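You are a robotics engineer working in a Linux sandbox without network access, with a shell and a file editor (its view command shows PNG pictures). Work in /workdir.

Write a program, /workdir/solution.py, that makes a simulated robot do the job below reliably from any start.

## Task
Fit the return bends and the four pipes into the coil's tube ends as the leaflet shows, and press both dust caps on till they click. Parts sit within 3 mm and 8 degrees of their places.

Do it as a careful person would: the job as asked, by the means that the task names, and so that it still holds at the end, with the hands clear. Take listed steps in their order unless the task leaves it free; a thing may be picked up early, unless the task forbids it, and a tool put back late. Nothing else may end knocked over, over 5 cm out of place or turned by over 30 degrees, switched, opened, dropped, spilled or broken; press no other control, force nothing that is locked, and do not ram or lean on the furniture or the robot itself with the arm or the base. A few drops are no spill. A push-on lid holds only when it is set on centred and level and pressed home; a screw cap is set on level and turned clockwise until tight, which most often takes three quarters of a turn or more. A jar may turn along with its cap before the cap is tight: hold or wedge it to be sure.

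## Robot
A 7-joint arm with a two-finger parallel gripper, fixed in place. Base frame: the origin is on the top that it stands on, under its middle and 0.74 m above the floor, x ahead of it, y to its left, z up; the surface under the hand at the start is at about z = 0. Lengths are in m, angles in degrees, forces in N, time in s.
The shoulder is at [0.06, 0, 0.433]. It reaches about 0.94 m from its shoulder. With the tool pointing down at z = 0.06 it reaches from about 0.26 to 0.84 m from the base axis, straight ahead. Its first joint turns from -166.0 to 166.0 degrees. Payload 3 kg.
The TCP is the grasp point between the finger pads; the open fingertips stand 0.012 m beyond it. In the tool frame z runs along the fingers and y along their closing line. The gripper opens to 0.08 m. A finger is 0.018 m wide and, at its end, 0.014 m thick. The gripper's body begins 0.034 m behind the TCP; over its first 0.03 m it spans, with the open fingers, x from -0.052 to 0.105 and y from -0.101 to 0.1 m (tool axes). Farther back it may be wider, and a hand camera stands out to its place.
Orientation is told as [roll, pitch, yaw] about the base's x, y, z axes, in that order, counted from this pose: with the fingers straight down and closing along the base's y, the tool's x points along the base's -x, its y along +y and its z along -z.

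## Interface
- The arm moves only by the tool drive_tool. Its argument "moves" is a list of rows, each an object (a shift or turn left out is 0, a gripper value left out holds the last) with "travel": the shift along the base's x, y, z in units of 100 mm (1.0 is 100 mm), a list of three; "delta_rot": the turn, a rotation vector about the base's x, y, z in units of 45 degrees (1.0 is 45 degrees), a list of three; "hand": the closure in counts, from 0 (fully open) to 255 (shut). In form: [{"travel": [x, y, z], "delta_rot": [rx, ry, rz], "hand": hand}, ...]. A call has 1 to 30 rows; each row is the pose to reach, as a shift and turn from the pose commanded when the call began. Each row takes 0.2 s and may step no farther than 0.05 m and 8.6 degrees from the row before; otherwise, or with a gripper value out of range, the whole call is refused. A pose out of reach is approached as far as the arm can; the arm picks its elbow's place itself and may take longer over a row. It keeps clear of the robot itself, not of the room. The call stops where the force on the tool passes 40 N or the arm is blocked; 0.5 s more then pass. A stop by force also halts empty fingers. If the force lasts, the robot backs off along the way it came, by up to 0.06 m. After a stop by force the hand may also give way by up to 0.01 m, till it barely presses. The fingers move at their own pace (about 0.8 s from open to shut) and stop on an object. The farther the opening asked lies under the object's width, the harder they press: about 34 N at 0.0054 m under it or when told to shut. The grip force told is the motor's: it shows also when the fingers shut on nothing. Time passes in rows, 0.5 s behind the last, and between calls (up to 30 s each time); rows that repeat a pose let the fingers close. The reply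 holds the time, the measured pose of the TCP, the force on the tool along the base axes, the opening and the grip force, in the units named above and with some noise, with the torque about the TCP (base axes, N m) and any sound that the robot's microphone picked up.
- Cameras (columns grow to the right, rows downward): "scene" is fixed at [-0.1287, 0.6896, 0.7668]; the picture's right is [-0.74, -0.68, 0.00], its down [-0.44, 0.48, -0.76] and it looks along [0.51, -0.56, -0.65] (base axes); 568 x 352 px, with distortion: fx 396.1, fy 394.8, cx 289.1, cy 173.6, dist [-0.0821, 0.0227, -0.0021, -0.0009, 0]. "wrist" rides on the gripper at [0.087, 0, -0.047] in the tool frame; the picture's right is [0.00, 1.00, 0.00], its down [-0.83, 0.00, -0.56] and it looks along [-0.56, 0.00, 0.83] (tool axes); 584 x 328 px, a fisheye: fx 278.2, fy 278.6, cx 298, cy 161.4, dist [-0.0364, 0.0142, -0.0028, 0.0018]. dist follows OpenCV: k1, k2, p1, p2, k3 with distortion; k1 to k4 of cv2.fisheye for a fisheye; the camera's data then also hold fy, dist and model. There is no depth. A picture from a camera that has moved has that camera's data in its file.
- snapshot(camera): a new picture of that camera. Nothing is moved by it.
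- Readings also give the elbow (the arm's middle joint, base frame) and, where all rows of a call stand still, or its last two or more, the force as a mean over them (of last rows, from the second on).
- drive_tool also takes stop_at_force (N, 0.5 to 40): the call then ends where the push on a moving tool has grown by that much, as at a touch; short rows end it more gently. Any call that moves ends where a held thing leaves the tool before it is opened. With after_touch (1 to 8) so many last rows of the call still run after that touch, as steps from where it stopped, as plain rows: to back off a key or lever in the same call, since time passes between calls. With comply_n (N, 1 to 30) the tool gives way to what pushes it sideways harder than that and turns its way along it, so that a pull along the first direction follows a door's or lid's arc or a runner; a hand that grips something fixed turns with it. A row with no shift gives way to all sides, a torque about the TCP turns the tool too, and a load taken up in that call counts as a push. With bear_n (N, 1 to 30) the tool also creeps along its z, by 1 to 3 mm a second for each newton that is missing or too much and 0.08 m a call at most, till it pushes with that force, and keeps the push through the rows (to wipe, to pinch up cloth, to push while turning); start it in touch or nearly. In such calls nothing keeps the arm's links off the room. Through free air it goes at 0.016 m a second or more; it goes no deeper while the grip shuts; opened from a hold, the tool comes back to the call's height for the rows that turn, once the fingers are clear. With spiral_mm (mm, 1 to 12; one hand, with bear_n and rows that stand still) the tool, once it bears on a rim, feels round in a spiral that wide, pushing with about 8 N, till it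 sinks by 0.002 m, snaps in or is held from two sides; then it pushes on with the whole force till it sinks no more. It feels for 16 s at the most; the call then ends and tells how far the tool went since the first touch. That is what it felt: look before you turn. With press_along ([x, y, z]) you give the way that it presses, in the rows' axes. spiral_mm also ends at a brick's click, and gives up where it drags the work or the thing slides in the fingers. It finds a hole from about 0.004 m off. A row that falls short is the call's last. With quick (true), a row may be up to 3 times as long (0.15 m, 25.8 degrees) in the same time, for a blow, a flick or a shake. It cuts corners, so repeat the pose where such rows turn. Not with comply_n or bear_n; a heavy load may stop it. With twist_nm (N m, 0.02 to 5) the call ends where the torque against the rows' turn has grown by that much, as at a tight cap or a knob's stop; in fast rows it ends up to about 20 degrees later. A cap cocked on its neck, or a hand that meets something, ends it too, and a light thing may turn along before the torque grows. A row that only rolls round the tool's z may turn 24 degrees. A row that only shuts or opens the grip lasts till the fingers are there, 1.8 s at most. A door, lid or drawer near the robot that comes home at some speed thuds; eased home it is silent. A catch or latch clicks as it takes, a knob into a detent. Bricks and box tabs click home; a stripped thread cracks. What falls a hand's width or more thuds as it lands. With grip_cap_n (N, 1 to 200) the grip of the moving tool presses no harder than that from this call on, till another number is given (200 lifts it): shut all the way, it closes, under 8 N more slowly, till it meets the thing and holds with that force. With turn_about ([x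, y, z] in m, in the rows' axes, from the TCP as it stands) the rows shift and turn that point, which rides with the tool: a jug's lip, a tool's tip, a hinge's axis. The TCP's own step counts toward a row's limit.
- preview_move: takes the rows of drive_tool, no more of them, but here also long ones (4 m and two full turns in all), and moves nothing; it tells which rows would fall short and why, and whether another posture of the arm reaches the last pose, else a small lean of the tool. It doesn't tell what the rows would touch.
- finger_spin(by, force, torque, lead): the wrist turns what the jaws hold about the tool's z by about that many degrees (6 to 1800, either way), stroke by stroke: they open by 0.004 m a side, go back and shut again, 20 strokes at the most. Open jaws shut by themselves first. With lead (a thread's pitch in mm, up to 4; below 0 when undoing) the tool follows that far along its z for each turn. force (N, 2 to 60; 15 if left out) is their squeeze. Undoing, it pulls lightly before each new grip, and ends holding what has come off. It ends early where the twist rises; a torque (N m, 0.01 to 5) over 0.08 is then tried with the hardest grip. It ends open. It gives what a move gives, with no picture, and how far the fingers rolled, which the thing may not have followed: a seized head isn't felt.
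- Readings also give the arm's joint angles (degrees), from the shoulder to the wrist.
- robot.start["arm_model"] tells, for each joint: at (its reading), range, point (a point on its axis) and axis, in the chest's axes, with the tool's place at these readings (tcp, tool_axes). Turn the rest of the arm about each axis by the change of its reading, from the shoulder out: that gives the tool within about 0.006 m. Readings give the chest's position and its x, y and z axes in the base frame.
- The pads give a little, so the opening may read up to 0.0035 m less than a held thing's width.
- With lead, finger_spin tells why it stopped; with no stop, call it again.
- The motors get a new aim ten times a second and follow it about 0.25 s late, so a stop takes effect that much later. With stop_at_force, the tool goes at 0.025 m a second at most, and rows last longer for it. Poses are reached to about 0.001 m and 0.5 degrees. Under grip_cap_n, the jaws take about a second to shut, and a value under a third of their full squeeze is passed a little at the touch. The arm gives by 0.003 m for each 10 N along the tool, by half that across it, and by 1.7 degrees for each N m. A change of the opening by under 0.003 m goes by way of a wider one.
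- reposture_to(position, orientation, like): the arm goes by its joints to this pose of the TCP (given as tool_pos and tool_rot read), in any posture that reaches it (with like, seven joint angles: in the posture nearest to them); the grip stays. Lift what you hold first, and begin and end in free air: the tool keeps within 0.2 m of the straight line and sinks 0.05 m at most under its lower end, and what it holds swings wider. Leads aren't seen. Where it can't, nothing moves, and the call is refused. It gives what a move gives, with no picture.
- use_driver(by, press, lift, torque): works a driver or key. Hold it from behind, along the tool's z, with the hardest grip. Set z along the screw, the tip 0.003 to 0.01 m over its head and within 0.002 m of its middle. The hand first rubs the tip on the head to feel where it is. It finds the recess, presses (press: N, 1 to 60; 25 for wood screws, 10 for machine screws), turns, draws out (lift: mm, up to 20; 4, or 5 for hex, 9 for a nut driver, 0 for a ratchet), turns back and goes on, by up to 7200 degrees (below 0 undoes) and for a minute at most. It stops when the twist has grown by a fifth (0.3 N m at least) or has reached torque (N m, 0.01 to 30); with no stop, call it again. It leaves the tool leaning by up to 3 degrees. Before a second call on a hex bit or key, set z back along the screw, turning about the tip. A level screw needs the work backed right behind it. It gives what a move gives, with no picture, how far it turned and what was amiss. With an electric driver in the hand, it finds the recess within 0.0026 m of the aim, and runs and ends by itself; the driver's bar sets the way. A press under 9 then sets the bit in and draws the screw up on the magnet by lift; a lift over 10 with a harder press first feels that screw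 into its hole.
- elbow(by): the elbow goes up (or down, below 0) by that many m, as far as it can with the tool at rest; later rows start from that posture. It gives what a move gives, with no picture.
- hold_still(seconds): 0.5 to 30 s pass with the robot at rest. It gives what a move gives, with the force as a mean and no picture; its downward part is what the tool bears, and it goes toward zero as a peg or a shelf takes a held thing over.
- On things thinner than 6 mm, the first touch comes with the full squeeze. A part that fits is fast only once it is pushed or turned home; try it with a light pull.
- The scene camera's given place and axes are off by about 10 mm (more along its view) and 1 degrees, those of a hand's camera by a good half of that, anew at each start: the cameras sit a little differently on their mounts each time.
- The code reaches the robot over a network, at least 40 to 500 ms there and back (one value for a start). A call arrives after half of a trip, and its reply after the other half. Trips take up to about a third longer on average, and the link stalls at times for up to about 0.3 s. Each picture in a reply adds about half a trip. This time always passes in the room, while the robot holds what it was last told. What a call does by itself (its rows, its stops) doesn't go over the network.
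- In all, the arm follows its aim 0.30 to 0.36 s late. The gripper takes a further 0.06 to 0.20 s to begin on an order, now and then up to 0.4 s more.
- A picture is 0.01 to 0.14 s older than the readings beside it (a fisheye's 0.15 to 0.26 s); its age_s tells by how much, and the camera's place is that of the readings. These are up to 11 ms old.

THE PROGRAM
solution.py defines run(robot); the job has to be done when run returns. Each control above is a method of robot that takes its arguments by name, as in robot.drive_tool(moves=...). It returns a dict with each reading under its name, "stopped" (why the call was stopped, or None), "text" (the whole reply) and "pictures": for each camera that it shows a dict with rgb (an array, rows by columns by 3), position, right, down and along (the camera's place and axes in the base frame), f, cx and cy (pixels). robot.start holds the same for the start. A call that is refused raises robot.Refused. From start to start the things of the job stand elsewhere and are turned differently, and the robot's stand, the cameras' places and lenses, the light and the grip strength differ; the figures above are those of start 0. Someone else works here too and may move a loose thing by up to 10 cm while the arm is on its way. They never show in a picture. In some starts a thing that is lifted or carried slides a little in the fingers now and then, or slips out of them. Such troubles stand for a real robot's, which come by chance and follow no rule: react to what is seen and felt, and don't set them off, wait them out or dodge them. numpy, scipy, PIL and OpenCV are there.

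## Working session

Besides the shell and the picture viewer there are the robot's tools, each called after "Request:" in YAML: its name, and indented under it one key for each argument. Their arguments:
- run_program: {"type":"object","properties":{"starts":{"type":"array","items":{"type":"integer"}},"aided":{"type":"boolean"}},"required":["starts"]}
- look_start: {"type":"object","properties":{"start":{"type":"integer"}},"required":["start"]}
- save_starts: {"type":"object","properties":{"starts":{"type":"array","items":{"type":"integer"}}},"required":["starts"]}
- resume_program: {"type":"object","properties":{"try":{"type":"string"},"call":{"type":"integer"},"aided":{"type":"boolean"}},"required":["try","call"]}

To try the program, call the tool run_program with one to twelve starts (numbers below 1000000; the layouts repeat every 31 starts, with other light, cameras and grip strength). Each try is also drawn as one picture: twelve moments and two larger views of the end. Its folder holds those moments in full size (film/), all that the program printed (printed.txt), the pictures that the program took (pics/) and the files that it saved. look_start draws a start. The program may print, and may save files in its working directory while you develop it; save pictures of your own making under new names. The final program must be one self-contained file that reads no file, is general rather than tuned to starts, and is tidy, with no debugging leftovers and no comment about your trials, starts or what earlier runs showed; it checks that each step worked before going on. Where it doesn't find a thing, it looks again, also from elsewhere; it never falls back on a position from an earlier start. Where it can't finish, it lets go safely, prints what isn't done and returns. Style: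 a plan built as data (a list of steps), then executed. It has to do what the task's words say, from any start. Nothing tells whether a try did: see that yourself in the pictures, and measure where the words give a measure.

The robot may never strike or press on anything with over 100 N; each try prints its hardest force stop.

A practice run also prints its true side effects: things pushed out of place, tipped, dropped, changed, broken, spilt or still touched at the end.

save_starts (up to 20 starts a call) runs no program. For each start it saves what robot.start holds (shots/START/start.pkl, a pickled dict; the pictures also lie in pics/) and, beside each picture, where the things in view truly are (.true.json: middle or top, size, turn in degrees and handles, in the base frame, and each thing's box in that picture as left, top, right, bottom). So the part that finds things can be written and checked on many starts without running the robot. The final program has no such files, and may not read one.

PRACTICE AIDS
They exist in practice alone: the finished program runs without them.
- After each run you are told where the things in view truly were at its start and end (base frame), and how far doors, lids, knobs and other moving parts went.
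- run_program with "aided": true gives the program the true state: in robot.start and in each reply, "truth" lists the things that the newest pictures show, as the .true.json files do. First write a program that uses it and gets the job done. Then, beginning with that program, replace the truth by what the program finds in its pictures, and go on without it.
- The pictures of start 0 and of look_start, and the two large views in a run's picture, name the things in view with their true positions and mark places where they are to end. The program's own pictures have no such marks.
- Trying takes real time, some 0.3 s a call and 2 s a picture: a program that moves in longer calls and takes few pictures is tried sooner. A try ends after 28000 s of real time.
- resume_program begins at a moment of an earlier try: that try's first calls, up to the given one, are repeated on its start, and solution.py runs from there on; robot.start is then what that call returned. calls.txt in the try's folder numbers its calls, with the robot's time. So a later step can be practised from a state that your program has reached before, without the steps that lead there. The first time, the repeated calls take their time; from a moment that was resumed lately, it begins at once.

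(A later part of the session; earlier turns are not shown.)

Request:
run_program:
  starts: [45,63,37,39,43,55,58,59,60,61]

```text
start 45: the program ran to its end; ended at 2709 s after 1484 calls; force stops 0; side effects: none; picture: runs/025_start45/film.png
truly, at the start (base frame, m): thin inlet pipe middle [0.3, 0.58, 0.044], turned -90.0 degrees; outlet pipe middle [0.35, 0.58, 0.039], turned -90.0 degrees; thin inlet pipe middle [0.3, -0.18, 0.044], turned -90.0 degrees; outlet pipe middle [0.35, -0.18, 0.039], turned -90.0 degrees; return bend middle [0.388, 0.32, 0.022], turned 144.0 degrees; return bend middle [0.201, 0.076, 0.03], turned -73.0 degrees; return bend middle [0.179, 0.275, 0.026], turned 9.0 degrees; return bend middle [0.4, 0.26, 0.022], turned -70.0 degrees; return bend middle [0.357, 0.381, 0.022], turned 61.0 degrees; return bend middle [0.377, 0.087, 0.022], turned -132.0 degrees; return bend middle [0.129, 0.659, 0.022], turned -122.0 degrees; return bend middle [0.212, -0.201, 0.022], turned 145.0 degrees; return bend middle [0.179, 0.408, 0.026], turned -177.0 degrees; return bend middle [0.338, 0.023, 0.006], turned 13.0 degrees; dust cap middle [0.092, 0.519, 0.008], turned 135.0 degrees; dust cap middle [0.392, 0.004, 0.008], turned -162.0 degrees
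truly, at the end (base frame, m): thin inlet pipe middle [0.108, 0.466, 0.006], turned -85.0 degrees; outlet pipe middle [0.264, 0.367, 0.095], turned -30.0 degrees; thin inlet pipe middle [0.397, -0.325, 0.038], turned -71.0 degrees; outlet pipe middle [0.264, 0.018, 0.095], turned -90.0 degrees; return bend middle [0.236, 0.145, 0.084], turned -90.0 degrees; return bend middle [0.264, 0.065, 0.084], turned -91.0 degrees; return bend middle [0.236, 0.271, 0.084], turned -90.0 degrees; return bend middle [0.236, 0.081, 0.084], turned -90.0 degrees; return bend middle [0.264, 0.319, 0.084], turned 90.0 degrees; return bend middle [0.264, 0.256, 0.084], turned -90.0 degrees; return bend middle [0.25, 0.216, 0.084], turned -29.0 degrees; return bend middle [0.25, 0.184, 0.084], turned 150.0 degrees; return bend middle [0.264, 0.129, 0.084], turned -90.0 degrees; return bend middle [0.236, 0.335, 0.084], turned 90.0 degrees; dust cap middle [0.092, 0.519, 0.008], turned 135.0 degrees; dust cap middle [0.392, 0.004, 0.008], turned -162.0 degrees
('Not done (the arm found no way):', 'fit the right inlet pipe; fit the left inlet pipe; check the b

start 63: the program ran to its end; ended at 1109 s after 571 calls; force stops 0; side effects: none; picture: runs/025_start63/film.png
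truly, at the start (base frame, m): thin inlet pipe middle [0.728, 0.233, 0.044], turned -135.0 degrees; outlet pipe middle [0.764, 0.198, 0.039], turned -135.0 degrees; thin inlet pipe middle [0.191, -0.304, 0.044], turned -135.0 degrees; outlet pipe middle [0.226, -0.339, 0.039], turned -135.0 degrees; return bend middle [0.529, -0.036, 0.022], turned -54.0 degrees; return bend middle [0.187, -0.438, 0.022], turned 13.0 degrees; return bend middle [0.327, 0.066, 0.022], turned 14.0 degrees; return bend middle [0.283, -0.023, 0.006], turned -84.0 degrees; return bend middle [0.492, 0.153, 0.027], turned 100.0 degrees; return bend middle [0.128, -0.284, 0.022], turned 117.0 degrees; return bend middle [0.389, 0.258, 0.022], turned 58.0 degrees; return bend middle [0.266, -0.199, 0.015], turned 144.0 degrees; return bend middle [0.627, 0.058, 0.022], turned 30.0 degrees; return bend middle [0.44, -0.119, 0.022], turned 73.0 degrees; dust cap middle [0.729, 0.296, 0.008], turned -67.0 degrees; dust cap middle [0.333, -0.227, 0.008], turned 26.0 degrees
truly, at the end (base frame, m): thin inlet pipe middle [0.297, -0.108, 0.1], turned -164.0 degrees; outlet pipe middle [0.305, -0.139, 0.095], turned -75.0 degrees; thin inlet pipe middle [0.544, 0.139, 0.1], turned -73.0 degrees; outlet pipe middle [0.552, 0.108, 0.095], turned -76.0 degrees; return bend middle [0.383, -0.06, 0.084], turned -135.0 degrees; return bend middle [0.518, 0.075, 0.084], turned 45.0 degrees; return bend middle [0.436, 0.011, 0.084], turned -75.0 degrees; return bend middle [0.51, 0.105, 0.084], turned 45.0 degrees; return bend middle [0.339, -0.105, 0.084], turned 45.0 degrees; return bend middle [0.375, -0.029, 0.084], turned 45.0 degrees; return bend middle [0.473, 0.03, 0.084], turned 45.0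 degrees; return bend middle [0.465, 0.06, 0.084], turned -135.0 degrees; return bend middle [0.33, -0.075, 0.084], turned 45.0 degrees; return bend middle [0.413, -0.011, 0.084], turned 105.0 degrees; dust cap middle [0.552, 0.108, 0.124], turned -67.0 degrees; dust cap middle [0.305, -0.139, 0.124], turned 56.0 degrees
('All the parts are in their places, and both caps have clicked.',)

start 37: the program ran to its end; ended at 1002 s after 534 calls; force stops 0; side effects: none; picture: runs/025_start37/film.png
truly, at the start (base frame, m): thin inlet pipe middle [0.35, 0.73, 0.044], turned -90.0 degrees; outlet pipe middle [0.4, 0.73, 0.039], turned -90.0 degrees; thin inlet pipe middle [0.35, -0.03, 0.044], turned -90.0 degrees; outlet pipe middle [0.4, -0.03, 0.039], turned -90.0 degrees; return bend middle [0.144, 0.819, 0.022], turned -143.0 degrees; return bend middle [0.403, 0.273, 0.022], turned -179.0 degrees; return bend middle [0.412, 0.694, 0.022], turned -14.0 degrees; return bend middle [0.194, 0.252, 0.022], turned 62.0 degrees; return bend middle [0.441, 0.331, 0.022], turned 122.0 degrees; return bend middle [0.257, 0.062, 0.026], turned -158.0 degrees; return bend middle [0.125, 0.518, 0.022], turned 124.0 degrees; return bend middle [0.289, -0.166, 0.022], turned 82.0 degrees; return bend middle [0.224, 0.484, 0.006], turned -89.0 degrees; return bend middle [0.288, 0.0, 0.022], turned -61.0 degrees; dust cap middle [0.167, 0.424, 0.008], turned 45.0 degrees; dust cap middle [0.444, -0.071, 0.008], turned 63.0 degrees
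truly, at the end (base frame, m): thin inlet pipe middle [0.286, 0.533, 0.1], turned -180.0 degrees; outlet pipe middle [0.314, 0.168, 0.095], turned 90.0 degrees; thin inlet pipe middle [0.286, 0.184, 0.1], turned -60.0 degrees; outlet pipe middle [0.314, 0.517, 0.095], turned -30.0 degrees; return bend middle [0.286, 0.421, 0.084], turned 90.0 degrees; return bend middle [0.314, 0.215, 0.084], turned 90.0 degrees; return bend middle [0.3, 0.334, 0.084], turned -30.0 degrees; return bend middle [0.286, 0.295, 0.084], turned -90.0 degrees; return bend middle [0.3, 0.366, 0.084], turned 150.0 degrees; return bend middle [0.314, 0.406, 0.084], turned 90.0 degrees; return bend middle [0.313, 0.469, 0.084], turned 90.0 degrees; return bend middle [0.286, 0.231, 0.084], turned 90.0 degrees; return bend middle [0.286, 0.485, 0.084], turned 90.0 degrees; return bend middle [0.314, 0.279, 0.084], turned -90.0 degrees; dust cap middle [0.314, 0.168, 0.124], turned 45.0 degrees; dust cap middle [0.314, 0.517, 0.124], turned 61.0 degrees
('All the parts are in their places, and both caps have clicked.',)

start 39: the program ran to its end; ended at 1037 s after 446 calls; force stops 18, the hardest at 61 N; side effects: none; picture: runs/025_start39/film.png
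truly, at the start (base frame, m): outlet pipe middle [0.4, 0.43, 0.039], turned -90.0 degrees; thin inlet pipe middle [0.35, -0.33, 0.044], turned -90.0 degrees; outlet pipe middle [0.4, -0.33, 0.039], turned -90.0 degrees; return bend middle [0.398, -0.401, 0.022], turned -75.0 degrees; return bend middle [0.433, 0.221, 0.022], turned 133.0 degrees; return bend middle [0.218, -0.184, 0.006], turned 115.0 degrees; return bend middle [0.116, -0.339, 0.022], turned 124.0 degrees; return bend middle [0.408, 0.163, 0.022], turned 28.0 degrees; return bend middle [0.455, -0.098, 0.022], turned 92.0 degrees; return bend middle [0.141, 0.347, 0.022], turned 141.0 degrees; return bend middle [0.457, -0.377, 0.022], turned -120.0 degrees; dust cap middle [0.449, 0.427, 0.008], turned -107.0 degrees; dust cap middle [0.337, -0.441, 0.008], turned -57.0 degrees; leaflet middle [0.603, -0.176, 0.133], turned -89.0 degrees
truly, at the end (base frame, m): thin inlet pipe middle [0.35, 0.43, 0.044], turned -90.0 degrees; outlet pipe middle [0.4, 0.43, 0.039], turned -90.0 degrees; thin inlet pipe middle [0.35, -0.33, 0.044], turned -90.0 degrees; outlet pipe middle [0.4, -0.33, 0.039], turned -90.0 degrees; return bend middle [0.215, 0.457, 0.022], turned -83.0 degrees; return bend middle [0.3, 0.034, 0.084], turned -30.0 degrees; return bend middle [0.433, 0.221, 0.022], turned 133.0 degrees; return bend middle [0.218, -0.184, 0.006], turned 115.0 degrees; return bend middle [0.317, 0.089, 0.062], turned 90.0 degrees; return bend middle [0.116, -0.339, 0.022], turned 124.0 degrees; return bend middle [0.408, 0.163, 0.022], turned 28.0 degrees; return bend middle [0.455, -0.098, 0.022], turned 92.0 degrees; return bend middle [0.138, 0.478, 0.022], turned 171.0 degrees; return bend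 middle [0.457, -0.377, 0.022], turned -120.0 degrees; dust cap middle [0.449, 0.427, 0.008], turned -107.0 degrees; dust cap middle [0.337, -0.441, 0.008], turned -57.0 degrees
('Not done (the arm found no way):', 'fit the bend across the rows 2; fit the back-row bend 1; fit t

start 43: the program ran to its end; ended at 1754 s after 905 calls; force stops 0; side effects: none; picture: runs/025_start43/film.png
truly, at the start (base frame, m): thin inlet pipe middle [0.35, 0.68, 0.044], turned -90.0 degrees; outlet pipe middle [0.4, 0.68, 0.039], turned -90.0 degrees; thin inlet pipe middle [0.35, -0.08, 0.044], turned -90.0 degrees; outlet pipe middle [0.4, -0.08, 0.039], turned -90.0 degrees; return bend middle [0.219, 0.574, 0.006], turned -157.0 degrees; return bend middle [0.47, 0.068, 0.022], turned -55.0 degrees; return bend middle [0.188, 0.292, 0.022], turned -109.0 degrees; return bend middle [0.429, 0.164, 0.022], turned 75.0 degrees; return bend middle [0.382, 0.47, 0.022], turned -99.0 degrees; return bend middle [0.393, 0.336, 0.022], turned 96.0 degrees; return bend middle [0.378, 0.77, 0.022], turned 41.0 degrees; return bend middle [0.386, 0.111, 0.022], turned -103.0 degrees; return bend middle [0.375, 0.402, 0.006], turned -90.0 degrees; return bend middle [0.248, 0.073, 0.027], turned -123.0 degrees; dust cap middle [0.161, 0.664, 0.008], turned 106.0 degrees; dust cap middle [0.447, -0.18, 0.008], turned -58.0 degrees
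truly, at the end (base frame, m): thin inlet pipe middle [0.35, 0.68, 0.044], turned -90.0 degrees; outlet pipe middle [0.4, 0.68, 0.039], turned -90.0 degrees; thin inlet pipe middle [0.35, -0.08, 0.044], turned -90.0 degrees; outlet pipe middle [0.4, -0.08, 0.039], turned -90.0 degrees; return bend middle [0.374, 0.708, 0.015], turned 43.0 degrees; return bend middle [0.286, 0.181, 0.084], turned 90.0 degrees; return bend middle [0.3, 0.284, 0.084], turned 150.0 degrees; return bend middle [0.3, 0.316, 0.084], turned -30.0 degrees; return bend middle [0.314, 0.419, 0.084], turned -90.0 degrees; return bend middle [0.286, 0.244, 0.084], turned 90.0 degrees; return bend middle [0.314, 0.165, 0.084], turned -90.0 degrees; return bend middle [0.286, 0.371, 0.084], turned 90.0 degrees; return bend middle [0.314, 0.356, 0.084], turned 90.0 degrees; return bend middle [0.314, 0.229, 0.084], turned 90.0 degrees; dust cap middle [0.161, 0.664, 0.008], turned 106.0 degrees; dust cap middle [0.447, -0.18, 0.008], turned -58.0 degrees
('Not done (the fingers did not get hold of the return bend):', 'fit the front-row bend 4; fit the r

start 55: the program ran to its end; ended at 1550 s after 879 calls; force stops 0; side effects: none; picture: runs/025_start55/film.png
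truly, at the start (base frame, m): thin inlet pipe middle [0.35, 0.73, 0.044], turned -90.0 degrees; outlet pipe middle [0.4, 0.73, 0.039], turned -90.0 degrees; thin inlet pipe middle [0.35, -0.03, 0.044], turned -90.0 degrees; outlet pipe middle [0.4, -0.03, 0.039], turned -90.0 degrees; return bend middle [0.22, 0.401, 0.022], turned 60.0 degrees; return bend middle [0.441, 0.393, 0.022], turned 10.0 degrees; return bend middle [0.385, 0.44, 0.006], turned 20.0 degrees; return bend middle [0.231, 0.32, 0.022], turned -74.0 degrees; return bend middle [0.434, 0.317, 0.022], turned -103.0 degrees; return bend middle [0.447, 0.26, 0.022], turned 165.0 degrees; return bend middle [0.268, 0.781, 0.022], turned -165.0 degrees; return bend middle [0.278, 0.118, 0.027], turned -38.0 degrees; return bend middle [0.182, 0.555, 0.022], turned -166.0 degrees; return bend middle [0.441, 0.196, 0.022], turned -151.0 degrees; dust cap middle [0.265, 0.71, 0.008], turned 25.0 degrees; dust cap middle [0.461, -0.004, 0.008], turned 82.0 degrees
truly, at the end (base frame, m): thin inlet pipe middle [0.286, 0.533, 0.1], turned -180.0 degrees; outlet pipe middle [0.314, 0.168, 0.095], turned 30.0 degrees; thin inlet pipe middle [0.286, 0.183, 0.1], turned -60.0 degrees; outlet pipe middle [0.313, 0.517, 0.095], turned -30.0 degrees; return bend middle [0.286, 0.294, 0.084], turned 90.0 degrees; return bend middle [0.3, 0.334, 0.084], turned -30.0 degrees; return bend middle [0.286, 0.485, 0.084], turned 90.0 degrees; return bend middle [0.314, 0.406, 0.084], turned 90.0 degrees; return bend middle [0.313, 0.469, 0.084], turned -90.0 degrees; return bend middle [0.286, 0.421, 0.084], turned 90.0 degrees; return bend middle [0.286, 0.231, 0.084], turned -91.0 degrees; return bend middle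 [0.314, 0.215, 0.084], turned -90.0 degrees; return bend middle [0.3, 0.366, 0.084], turned 150.0 degrees; return bend middle [0.314, 0.279, 0.084], turned -90.0 degrees; dust cap middle [0.313, 0.517, 0.124], turned 25.0 degrees; dust cap middle [0.314, 0.168, 0.124], turned -72.0 degrees
('All the parts are in their places, and both caps have clicked.',)

start 58: the program ran to its end; ended at 1182 s after 697 calls; force stops 0; side effects: none; picture: runs/025_start58/film.png
truly, at the start (base frame, m): thin inlet pipe middle [0.35, 0.73, 0.044], turned -90.0 degrees; outlet pipe middle [0.4, 0.73, 0.039], turned -90.0 degrees; thin inlet pipe middle [0.35, -0.03, 0.044], turned -90.0 degrees; outlet pipe middle [0.4, -0.03, 0.039], turned -90.0 degrees; return bend middle [0.406, 0.496, 0.022], turned 26.0 degrees; return bend middle [0.242, -0.118, 0.022], turned 84.0 degrees; return bend middle [0.19, 0.3, 0.022], turned 67.0 degrees; return bend middle [0.326, 0.103, 0.026], turned 63.0 degrees; return bend middle [0.149, 0.394, 0.022], turned -162.0 degrees; return bend middle [0.385, 0.296, 0.006], turned 117.0 degrees; return bend middle [0.412, 0.423, 0.022], turned -98.0 degrees; return bend middle [0.428, 0.34, 0.022], turned -79.0 degrees; return bend middle [0.244, 0.765, 0.022], turned 88.0 degrees; return bend middle [0.419, 0.185, 0.022], turned -153.0 degrees; dust cap middle [0.189, 0.574, 0.008], turned 88.0 degrees; dust cap middle [0.417, 0.132, 0.008], turned -125.0 degrees
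truly, at the end (base frame, m): thin inlet pipe middle [0.286, 0.533, 0.1], turned -180.0 degrees; outlet pipe middle [0.314, 0.167, 0.095], turned 30.0 degrees; thin inlet pipe middle [0.286, 0.183, 0.1], turned -29.0 degrees; outlet pipe middle [0.314, 0.517, 0.095], turned -30.0 degrees; return bend middle [0.314, 0.215, 0.084], turned -90.0 degrees; return bend middle [0.3, 0.366, 0.084], turned 150.0 degrees; return bend middle [0.3, 0.334, 0.084], turned -30.0 degrees; return bend middle [0.314, 0.278, 0.084], turned 90.0 degrees; return bend middle [0.314, 0.469, 0.084], turned 90.0 degrees; return bend middle [0.286, 0.421, 0.084], turned 90.0 degrees; return bend middle [0.286, 0.295, 0.084], turned -90.0 degrees; return bend middle [0.286, 0.231, 0.084], turned -90.0 degrees; return bend middle [0.314, 0.406, 0.084], turned -90.0 degrees; return bend middle [0.286, 0.485, 0.084], turned -90.0 degrees; dust cap middle [0.314, 0.517, 0.124], turned 88.0 degrees; dust cap middle [0.314, 0.167, 0.124], turned -128.0 degrees
('All the parts are in their places, and both caps have clicked.',)

start 59: the program ran to its end; ended at 1401 s after 736 calls; force stops 0; side effects: none; picture: runs/025_start59/film.png
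truly, at the start (base frame, m): thin inlet pipe middle [0.728, 0.233, 0.044], turned -135.0 degrees; outlet pipe middle [0.764, 0.198, 0.039], turned -135.0 degrees; outlet pipe middle [0.226, -0.339, 0.039], turned -135.0 degrees; return bend middle [0.363, 0.137, 0.022], turned 150.0 degrees; return bend middle [0.623, 0.416, 0.022], turned 74.0 degrees; return bend middle [0.455, -0.168, 0.022], turned -146.0 degrees; return bend middle [0.515, -0.094, 0.022], turned 3.0 degrees; return bend middle [0.29, -0.208, 0.022], turned -53.0 degrees; return bend middle [0.572, 0.192, 0.011], turned 146.0 degrees; return bend middle [0.448, -0.112, 0.022], turned -105.0 degrees; return bend middle [0.381, 0.29, 0.022], turned 0.0 degrees; return bend middle [0.265, -0.08, 0.027], turned 87.0 degrees; dust cap middle [0.612, 0.018, 0.008], turned -35.0 degrees; dust cap middle [0.38, -0.259, 0.008], turned -3.0 degrees
truly, at the end (base frame, m): thin inlet pipe middle [0.544, 0.139, 0.1], turned -136.0 degrees; outlet pipe middle [0.305, -0.139, 0.095], turned -76.0 degrees; thin inlet pipe middle [0.297, -0.108, 0.1], turned -135.0 degrees; outlet pipe middle [0.552, 0.108, 0.095], turned -78.0 degrees; return bend middle [0.435, 0.011, 0.084], turned 105.0 degrees; return bend middle [0.413, -0.011, 0.084], turned -75.0 degrees; return bend middle [0.375, -0.03, 0.084], turned 46.0 degrees; return bend middle [0.33, -0.075, 0.084], turned -135.0 degrees; return bend middle [0.384, -0.06, 0.084], turned 45.0 degrees; return bend middle [0.339, -0.105, 0.084], turned 45.0 degrees; return bend middle [0.51, 0.105, 0.084], turned 45.0 degrees; return bend middle [0.465, 0.06, 0.084], turned 45.0 degrees; return bend middle [0.518, 0.074, 0.084], turned 45.0 degrees;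 return bend middle [0.473, 0.029, 0.084], turned 45.0 degrees; dust cap middle [0.305, -0.139, 0.124], turned 138.0 degrees; dust cap middle [0.552, 0.108, 0.124], turned 112.0 degrees
('All the parts are in their places, and both caps have clicked.',)

start 60: the program ran to its end; ended at 1183 s after 688 calls; force stops 0; side effects: none; picture: runs/025_start60/film.png
truly, at the start (base frame, m): thin inlet pipe middle [0.35, 0.13, 0.044], turned -90.0 degrees; outlet pipe middle [0.4, 0.13, 0.039], turned -90.0 degrees; thin inlet pipe middle [0.35, -0.63, 0.044], turned -90.0 degrees; outlet pipe middle [0.4, -0.63, 0.039], turned -90.0 degrees; return bend middle [0.439, -0.077, 0.022], turned -105.0 degrees; return bend middle [0.414, -0.195, 0.022], turned -105.0 degrees; return bend middle [0.334, 0.173, 0.022], turned 35.0 degrees; return bend middle [0.378, -0.399, 0.006], turned -101.0 degrees; return bend middle [0.27, 0.134, 0.022], turned 149.0 degrees; return bend middle [0.191, -0.519, 0.022], turned 67.0 degrees; return bend middle [0.239, 0.221, 0.022], turned -27.0 degrees; return bend middle [0.436, -0.293, 0.022], turned 82.0 degrees; return bend middle [0.373, -0.243, 0.026], turned 176.0 degrees; return bend middle [0.419, -0.47, 0.022], turned 48.0 degrees; dust cap middle [0.229, 0.011, 0.008], turned 144.0 degrees; dust cap middle [0.411, -0.383, 0.008], turned 139.0 degrees
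truly, at the end (base frame, m): thin inlet pipe middle [0.286, -0.067, 0.1], turned 90.0 degrees; outlet pipe middle [0.314, -0.083, 0.095], turned -90.0 degrees; thin inlet pipe middle [0.286, -0.417, 0.1], turned -91.0 degrees; outlet pipe middle [0.314, -0.433, 0.095], turned -30.0 degrees; return bend middle [0.286, -0.179, 0.084], turned -90.0 degrees; return bend middle [0.3, -0.234, 0.084], turned 150.0 degrees; return bend middle [0.286, -0.115, 0.084], turned 90.0 degrees; return bend middle [0.286, -0.305, 0.084], turned -89.0 degrees; return bend middle [0.314, -0.385, 0.084], turned 90.0 degrees; return bend middle [0.314, -0.194, 0.084], turned 90.0 degrees; return bend middle [0.314, -0.131, 0.084], turned -90.0 degrees; return bend middle [0.286, -0.369, 0.084], turned 90.0 degrees; return bend middle [0.3, -0.266, 0.084], turned 150.0 degrees; return bend middle [0.314, -0.321, 0.084], turned 90.0 degrees; dust cap middle [0.314, -0.433, 0.124], turned -77.0 degrees; dust cap middle [0.314, -0.083, 0.124], turned 148.0 degrees
('All the parts are in their places, and both caps have clicked.',)

start 61: the program ran to its end; ended at 1297 s after 736 calls; force stops 0; side effects: none; picture: runs/025_start61/film.png
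truly, at the start (base frame, m): thin inlet pipe middle [0.35, 0.63, 0.044], turned -90.0 degrees; outlet pipe middle [0.4, 0.63, 0.039], turned -90.0 degrees; thin inlet pipe middle [0.35, -0.13, 0.044], turned -90.0 degrees; outlet pipe middle [0.4, -0.13, 0.039], turned -90.0 degrees; return bend middle [0.419, 0.423, 0.022], turned -155.0 degrees; return bend middle [0.226, 0.279, 0.006], turned 90.0 degrees; return bend middle [0.377, 0.501, 0.022], turned -22.0 degrees; return bend middle [0.44, -0.255, 0.022], turned -70.0 degrees; return bend middle [0.113, 0.366, 0.022], turned -11.0 degrees; return bend middle [0.42, 0.146, 0.022], turned -117.0 degrees; return bend middle [0.103, 0.509, 0.022], turned 46.0 degrees; return bend middle [0.445, -0.127, 0.022], turned -169.0 degrees; return bend middle [0.088, 0.635, 0.022], turned -86.0 degrees; return bend middle [0.172, -0.036, 0.022], turned 27.0 degrees; dust cap middle [0.232, 0.577, 0.008], turned -66.0 degrees; dust cap middle [0.289, -0.219, 0.008], turned -119.0 degrees
truly, at the end (base frame, m): thin inlet pipe middle [0.286, 0.083, 0.1], turned -120.0 degrees; outlet pipe middle [0.314, 0.068, 0.095], turned -90.0 degrees; thin inlet pipe middle [0.286, 0.433, 0.1], turned -30.0 degrees; outlet pipe middle [0.314, 0.417, 0.095], turned -30.0 degrees; return bend middle [0.314, 0.115, 0.084], turned -90.0 degrees; return bend middle [0.286, 0.385, 0.084], turned 90.0 degrees; return bend middle [0.286, 0.195, 0.084], turned 90.0 degrees; return bend middle [0.286, 0.322, 0.084], turned -90.0 degrees; return bend middle [0.3, 0.266, 0.084], turned -30.0 degrees; return bend middle [0.286, 0.131, 0.084], turned -90.0 degrees; return bend middle [0.314, 0.306, 0.084], turned 90.0 degrees; return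 bend middle [0.3, 0.234, 0.084], turned 150.0 degrees; return bend middle [0.314, 0.179, 0.084], turned -90.0 degrees; return bend middle [0.314, 0.369, 0.084], turned -90.0 degrees; dust cap middle [0.314, 0.417, 0.124], turned -59.0 degrees; dust cap middle [0.314, 0.068, 0.124], turned -93.0 degrees
('All the parts are in their places, and both caps have clicked.',)
```

```bash
cd /workdir && cat > br.sh <<'EOF'
W=${W:-150} python3 brief.py $1 | grep -v REFUSED | grep -v 'press True -\?[0-3]\.' | awk '{k=$0; sub(/^c[0-9]+ p[0-9]+ /,"",k); if (/^##/) {delete s; n=0}; if ((s[k]++<2 && n++<'${N:-24}') || /Not done|CRASH/) print}' | awk '/==/ && !/DETOUR/ {h=$0; next} {if (h && !/^##/ && !/DETOUR/) print h; h=""; print}'
EOF
sh br.sh
```

```text
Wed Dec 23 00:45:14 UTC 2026
## 37 L6 spirals 1  791 c533 p68 end cpu 90
c70 p20 == across 1 [-.106 -.098 .023] t0 cost 3.7 2.4 .2 w12 [2 -0 43] tilt16 DETOUR [-.22 .08 0] t0
## 39 L8 spirals 0  888 c446 p90 end cpu 194
c83 p19 == across 2 [-.159 .297 .023] t0 cost .7 .4 .4 w44 [-0 -1 26] tilt30
c101 p20 press False 11.6
c102 p20 >> the bend does not go down all the way
c134 p26 == across 2 [-.134 .246 .023] t0 cost .5 .6 .9 w44 [0 1 26] tilt20
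c147 p27  reposture_to the held thing left the tool[.2 -.1 .3] [33.8 .6 -14.6 169.3 -28.2 27.9 -194.6]
c147 p27 >> the bend slipped out of the fingers
c167 p33 == across 2 [.024 .04 .061] t89 cost 18.7 1.0 .2 w53 [4 11 19] tilt63 DETOUR [-.08 -.45 .01] t90
c180 p34 >> the fingers did not get hold of the bend
c199 p40 == across 2 [.019 .04 .062] t89 cost 13.6 1.9 .3 w53 [-0 8 15] tilt81 DETOUR [-.08 -.45 .01] t90
c212 p41 >> the fingers did not get hold of the bend
c234 p47 == across 2 [.018 .041 .061] t89 cost 14.8 2.8 .2 w53 [2 9 18] tilt72 DETOUR [-.08 -.45 .01] t90
c266 p54 == across 2 [.018 .041 .062] t90 cost 15.1 2.9 .4 w53 [1 9 16] tilt95 DETOUR [-.1 -.46 .01] t90
c297 p61 == across 2 [.018 .04 .062] t89 cost 13.8 2.8 .1 w53 [3 4 18] tilt82 DETOUR [-.08 -.45 .01] t90
c308 p62   row 1: the force on the tool passed its limit at 40 N (the readings are from after the stop)[-.1 1.1 1.5] [16.0 26.1 2.4 163.3 -6.1 4.6 -32
c330 p68 == across 2 [.018 .04 .062] t90 cost 14.7 3.8 .2 w53 [2 4 14] tilt97 DETOUR [-.1 -.46 .01] t90
c338 p69   row 2: the force on the tool passed its limit at 40 N (the readings are from after the stop)[.4 -.4 4.1] [56.4 30.6 -27.1 165.3 -17.6 -2.5 
c359 p75 == across 2 [.018 .04 .062] t89 cost 14.8 4.7 .2 w53 [1 5 14] tilt90 DETOUR [-.1 -.46 .01] t90
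c369 p76   row 2: the force on the tool passed its limit at 47 N (the readings are from after the stop)[3.2 -2.1 -19.5] [21.3 28.1 -12.8 160.1 -65.0 -
c370 p76   row 1: the force on the tool passed its limit at 40 N (the readings are from after the stop)[.0 -.7 .0] [28.9 28.7 -20.3 160.5 -67.1 -4.0 -
c393 p82 == across 2 [.018 .04 .061] t90 cost 14.8 2.1 .3 w53 [2 5 13] tilt101 DETOUR [-.08 -.45 .01] t90
c400 p83   row 2: the force on the tool passed its limit at 40 N (the readings are from after the stop)[-2.1 -.5 1.0] [65.0 35.2 -14.2 162.9 52.9 -7.8
c422 p89 == across 2 [.018 .039 .061] t89 cost 14.8 4.3 .2 w53 [1 8 15] tilt85 DETOUR [-.1 -.46 .01] t90
c430 p90   row 2: the force on the tool passed its limit at 40 N (the readings are from after the stop)[4.3 -1.5 -24.7] [27.0 27.1 5.5 159.2 72.0 3.0 
c445 p90 >> Not done (the arm found no way): fit the across 2; fit the back 1; fit the back 2; fit the back 3; fit the back 4; fit the front 1; fit th
## 43 L12 spirals 2 1498 c902 p147 end cpu 318
c70 p20 == across 1 [.093 .036 .023] t0 cost 1.2 .4 .4 w44 [-0 -2 30] tilt20 DETOUR [-.19 .15 0] t0
c116 p27 == across 1 [.082 .17 .023] t0 cost 1.2 .2 .1 w44 [-0 -2 30] tilt20 DETOUR [-.16 .22 0] t0
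c162 p34 == across 1 [.076 .102 .006] t90 cost 4.0 1.0 2.4 w44 [0 10 20] tilt60 DETOUR [0 .17 .07] t0
c419 p54 == front 3 [.087 -.189 .023] t0 cost 1.1 .4 1.9 w44 [-0 -1 30] tilt10
c440 p55 press False 12.4
c441 p55 >> the bend does not go down all the way
c499 p63 == front 4 [-.081 .275 .006] t90 cost 3.2 2.7 4.0 w44 [0 10 23] tilt80
c512 p64  reposture_to the held thing left the tool[.1 .3 .7] [55.6 31.3 12.3 127.4 -68.6 24.4 -104.4]
c512 p64 >> the bend slipped out of the fingers
c522 p67 stock missing ['bend']
c542 p73 == front 4 [.062 .414 .014] t95 cost 20.0 2.9 2.5 w44 [6 9 22] tilt90 DETOUR [-.18 .21 .01] t65
c554 p74 >> the fingers did not get hold of the bend
c577 p80 == front 4 [.074 .409 .014] t98 cost 18.6 3.3 .2 w52 [15 5 26] tilt72 DETOUR [-.17 .17 .01] t90
c587 p81 >> the fingers did not get hold of the bend
c610 p87 == front 4 [.074 .408 .014] t98 cost 19.9 4.2 1.4 w52 [15 4 26] tilt73 DETOUR [-.17 .17 .01] t65
c641 p94 == front 4 [.074 .408 .015] t98 cost 20.0 7.6 1.3 w52 [15 5 26] tilt72 DETOUR [-.18 .18 .01] t65
c675 p101 == front 4 [.074 .409 .015] t98 cost 21.0 11.6 1.5 w52 [14 5 25] tilt72 DETOUR [-.19 .2 .01] t65
c708 p108 == front 4 [.074 .408 .014] t98 cost 17.6 8.3 .2 w52 [14 5 25] tilt72 DETOUR [-.17 .17 .01] t90
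c742 p115 == front 4 [.074 .409 .014] t97 cost 19.2 11.9 .4 w52 [15 5 26] tilt73 DETOUR [-.17 .17 .01] t90
c778 p122 == front 4 [.074 .408 .014] t96 cost 19.3 16.1 .4 w52 [15 5 26] tilt72 DETOUR [-.17 .17 .01] t90
c799 p126 == front 4 [.074 .408 .014] t97 cost 22.5 15.6 1.4 w52 [14 5 26] tilt72 DETOUR [-.19 .2 .01] t65
c850 p138 >> no bend is to be had
c901 p147 >> Not done (the fingers did not get hold of the bend): fit the front 4; fit the right outlet pipe; fit the left outlet pipe; fit the right 
## 45 L14 spirals 1 2538 c1357 p156 end cpu 545
c71 p20 == across 1 [-.071 .075 .026] t11 cost 2.2 3.3 .1 w12 [-1 0 40] tilt15 DETOUR [-.21 .27 0] t0
c114 p27 == across 1 [-.049 -.125 .03] t6 cost 12.7 5.1 .2 w40 [0 2 43] tilt14 DETOUR [.12 -.52 0] t0
c130 p27 >> the arm found no way
c130 p27 !route [-2.0 27.0 39.0 165.0 119.0 -15.0 93.0] [2.0 11.0 18.0 162.0 -3.0 43.0 2.0]
c141 p30 == across 1 [-.049 -.124 .03] t6 cost 12.2 5.2 .4 w40 [0 3 43] tilt14 DETOUR [.12 -.52 0] t0
c157 p30 >> the arm found no way
c157 p30 !route [34.0 26.0 -25.0 163.0 -118.0 -13.0 -61.0] [102.0 22.0 -47.0 155.0 19.0 53.0 -6.0]
c169 p33 == across 1 [-.049 -.124 .029] t7 cost 13.0 5.1 .3 w40 [0 4 43] tilt14 DETOUR [.12 -.52 0] t0
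c180 p33 !route [-2.0 28.0 43.0 166.0 114.0 -14.0 93.0] [-10.0 32.0 48.0 166.0 111.0 -17.0 100.0]
c191 p36 == across 1 [-.05 -.124 .029] t6 cost 12.9 5.6 .3 w40 [0 1 43] tilt11 DETOUR [.12 -.52 0] t0
c208 p36 !route [6.0 22.0 37.0 167.0 112.0 -6.0 103.0] [-52.0 15.0 57.0 164.0 -18.0 43.0 50.0]
c219 p39 == across 1 [-.05 -.125 .03] t6 cost 12.4 5.0 .3 w40 [0 4 43] tilt14 DETOUR [.12 -.52 0] t0
c235 p39 !route [-6.0 30.0 44.0 164.0 116.0 -15.0 94.0] [49.0 15.0 -16.0 152.0 -1.0 53.0 62.0]
c246 p42 == across 1 [-.049 -.125 .03] t1 cost 11.7 5.3 .3 w40 [0 1 42] tilt13 DETOUR [.12 -.52 0] t0
c274 p45 == across 1 [-.049 -.125 .03] t3 cost 12.4 5.0 .2 w40 [0 2 43] tilt14 DETOUR [.12 -.52 0] t0
c301 p48 == across 1 [-.049 -.125 .03] t3 cost 11.9 6.0 .3 w40 [0 3 43] tilt14 DETOUR [.12 -.52 0] t0
c304 p48  preview_move ["row 3 4 5 6 7 8 9 (row 3: the arm would meet the robot's body; short by .013 m and .0 degrees; another posture of the arm rea
c304 p48 >> the arm would fall short of the bend
c313 p51 == across 1 [-.05 -.124 .03] t5 cost 12.2 9.1 .4 w40 [0 4 44] tilt14 DETOUR [.12 -.52 0] t0
c338 p54 == across 1 [-.049 -.124 .03] t6 cost 11.3 9.9 .2 w40 [0 1 41] tilt14 DETOUR [.12 -.52 0] t0
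c338 p54 !route [79.0 4.0 -41.0 169.0 20.0 36.0 68.0] [-2.0 32.0 46.0 166.0 109.0 -17.0 108.0]
c350 p55 !route [7.0 30.0 35.0 161.0 127.0 -14.0 88.0] [-9.0 32.0 -29.0 144.0 6.0 10.0 95.0]
c351 p55 !route [-3.0 28.0 44.0 161.0 132.0 -19.0 82.0] [-9.0 32.0 -29.0 144.0 6.0 10.0 95.0]
c1354 p156 >> Not done (the arm found no way): fit the right inlet pipe; fit the left inlet pipe; check the bends and the pipes; press on the right du
## 55 L24 spirals 2 1284 c879 p107 end cpu 118
c62 p17 == across 1 [-.068 -.03 .023] t0 cost 1.2 1.4 .2 w44 [0 2 30] tilt20
c81 p18 press False 9.7
c82 p18 >> the bend does not go down all the way
c167 p28 == back 1 [.147 -.09 .023] t0 cost 1.2 .2 .1 w12 [0 0 40] tilt0
c181 p29  reposture_to the held thing left the tool[-.4 .1 .8] [33.3 5.2 6.1 167.1 -2.9 7.8 -47.6]
c181 p29 >> the bend slipped out of the fingers
c191 p32 stock missing ['bend']
c339 p45 == front 2 [-.08 .051 .023] t0 cost 7.6 .5 .3 w44 [0 4 29] tilt40 DETOUR [-.19 .12 0] t0
c399 p51 == front 3 [.127 .13 .006] t90 cost 14.4 1.9 .2 w52 [-6 8 21] tilt90 DETOUR [-.2 .14 .01] t90
c433 p55 == front 3 [-.187 .119 .006] t90 cost 3.1 .3 4.1 w44 [0 10 23] tilt80
c443 p56 >> the fingers did not get hold of the bend
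c480 p61 == front 4 [.084 .089 .006] t90 cost 13.9 2.8 .3 w44 [7 8 22] tilt90 DETOUR [-.2 .14 .01] t90
c514 p65 == front 4 [-.186 .118 .006] t90 cost 3.1 1.7 4.0 w44 [0 10 25] tilt65
c531 p66   row 2: the held thing left the tool[.6 .6 .0] [112.9 46.1 -31.5 123.1 -74.1 45.1 -22.2]
c539 p66 >> the bend slipped out of the fingers
c551 p69 == front 4 [-.071 .121 .01] t100 cost 15.1 1.0 .3 w52 [-4 9 21] tilt64 DETOUR [-.17 .1 .01] t90
c584 p73 == front 4 [-.187 .123 .006] t90 cost 3.3 .3 3.8 w44 [0 10 24] tilt75
c596 p74  reposture_to the held thing left the tool[-.3 .3 -.1] [82.7 28.7 -3.1 125.9 -61.7 54.3 -61.6]
c607 p77 == front 4 [-.097 .118 .006] t90 cost 13.8 .6 .1 w52 [6 8 21] tilt90 DETOUR [-.2 .1 .01] t90
## 58 L27 spirals 1  932 c697 p87 end cpu 89
c164 p25 == back 3 [.119 -.165 .023] t0 cost 1.4 .2 .1 w12 [-1 0 40] tilt15
c176 p26   row 5: the held thing left the tool[-.3 .3 1.0] [32.1 29.1 -3.7 141.1 5.7 24.7 -3.6]
c176 p26 >> the bend slipped out of the fingers
c265 p35 == front 2 [.112 .073 .023] t0 cost 6.2 .2 .2 w44 [-0 -1 26] tilt10 DETOUR [-.17 .11 0] t0
c324 p41 == front 3 [.086 -.054 .006] t90 cost 3.1 1.7 4.3 w44 [0 10 25] tilt65
c354 p43 seat False front 3 1 m0.75
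c365 p46 == front 4 [.117 -.146 .006] t90 cost 15.1 2.1 .1 w52 [8 10 22] tilt83 DETOUR [-.21 .08 .01] t90
c395 p50 == front 4 [-.194 .101 .006] t90 cost 3.1 .1 3.9 w44 [0 10 24] tilt75
c406 p51 >> the bend slipped out of the fingers
c416 p54 == front 4 [-.169 .042 .006] t90 cost 3.2 .8 4.3 w44 [0 10 23] tilt80
c428 p55 >> the bend cannot be put there as it is held
c502 p62 == left outlet pipe [.1 -.38 .042] t0 cost .1 .2 .1 w16 [0 0 52] tilt0
c530 p64 seat False left outlet pipe 1 m0.40
## 59 L28 spirals 2 1130 c734 p87 end cpu 83
c68 p20 == across 1 [-.057 -.17 .027] t13 cost 5.6 2.1 .3 w12 [0 0 40] tilt0 DETOUR [-.19 .24 0] t0
c354 p42 == front 4 [-.031 .241 .011] t107 cost 3.2 1.5 3.6 w44 [0 10 23] tilt80
c366 p43 >> the bend cannot be put there as it is held
c556 p62 == right dust cap [.12 .146 .008] t0 cost 1.0 .6 .3 w21 [-2 0 18] tilt15
c568 p63 >> the fingers did not get hold of the dust cap
c606 p68 == left dust cap [.153 -.214 .008] t0 cost .0 .5 .5 w21 [0 0 15] tilt0
c620 p69  reposture_to the held thing left the tool[-.6 .5 .0] [16.8 17.7 -4.1 136.4 2.3 26.3 56.2]
c620 p69 >> the dust cap slipped out of the fingers
c631 p72 == left dust cap [.047 .08 .019] t89 cost 2.4 3.8 .3 w21 [0 5 14] tilt45
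c653 p73 press False 12.9
c654 p73 >> the dust cap does not go down all the way
## 60 L29 spirals 0  922 c687 p85 end cpu 101
c60 p17 stock missing ['bend' 'dust cap']
c81 p22 stock missing ['bend' 'dust cap']
c260 p39 == front 1 [.035 .423 .023] t0 cost .8 .4 .2 w44 [0 1 30] tilt10
c282 p40 press False 10.0
c283 p40 >> the bend does not go down all the way
c373 p50 == front 3 [.14 .173 .023] t0 cost .7 .2 3.0 w44 [-0 -1 30] tilt10
c394 p51 press False 10.6
c395 p51 >> the bend does not go down all the way
## 61 L30 spirals 1 1008 c719 p85 end cpu 102
c69 p20 == across 1 [-.075 .029 .006] t90 cost 4.8 4.6 1.3 w44 [0 10 24] tilt75 DETOUR [0 .17 .07] t0
c92 p21 press True 4.2
c117 p27 == across 1 [-.128 -.286 .023] t0 cost 5.1 3.0 .2 w12 [7 0 39] tilt53 DETOUR [.06 -.51 0] t0
c132 p27 >> the arm found no way
c142 p30 == across 1 [-.128 -.286 .023] t0 cost 4.1 3.5 .2 w12 [4 0 38] tilt57 DETOUR [.06 -.51 0] t0
c176 p34 == across 1 [.077 .251 .023] t0 cost .5 .2 .1 w44 [0 0 30] tilt0
c197 p35 press False 9.7
c198 p35 >> the bend does not go down all the way
## 63 L1 spirals 1  840 c570 p65 end cpu 71
c296 p35 == front 4 [-.085 -.117 .006] t90 cost 14.1 2.4 .5 w53 [-5 10 21] tilt79 DETOUR [-.17 .17 .01] t90
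c306 p36 !route [106.0 61.0 -44.0 167.0 139.0 40.0 -30.0] [25.0 34.0 6.0 131.0 9.0 28.0 -158.0]
```

```bash
cd /workdir; ls; wc -l src/*; cat build.sh
```

```text
br.sh
brief.py
build.sh
cal0.pkl
cam.py
caps.pkl
capset.py
capv.py
cv.py
dev.py
dev_inj.py
dev_survey.py
dev_x.py
dl.py
e1.py
e2.py
e3.py
ed.py
hard.py
hv.py
last.sh
lay.py
m1.py
m2.py
m3.py
m4.py
m5.py
mc.py
mont.py
o1.txt
o2.txt
off.py
pics
pv.py
runs
shots
sol.py
solution.py
src
src_019
src_ctx3
start0
t1.py
t2.py
t3.py
t8.py
t9.py
tab.py
v0.py
why.py
wide.py
xlib.py
xlib2.py
xlib3.py
   90 src/a_geom.py
  207 src/b_model.py
  156 src/c_kin.py
  192 src/d_room.py
  397 src/e_vision.py
  105 src/f_arm.py
  183 src/g_look.py
  184 src/h_plan.py
  268 src/i_job.py
 1782 total
# usage: build.sh [extra files]; no args = final program
cat src/*.py "$@" > solution.py; cat src/*.py > sol.py; python3 -c "import ast;ast.parse(open('solution.py').read()); import sol"
```

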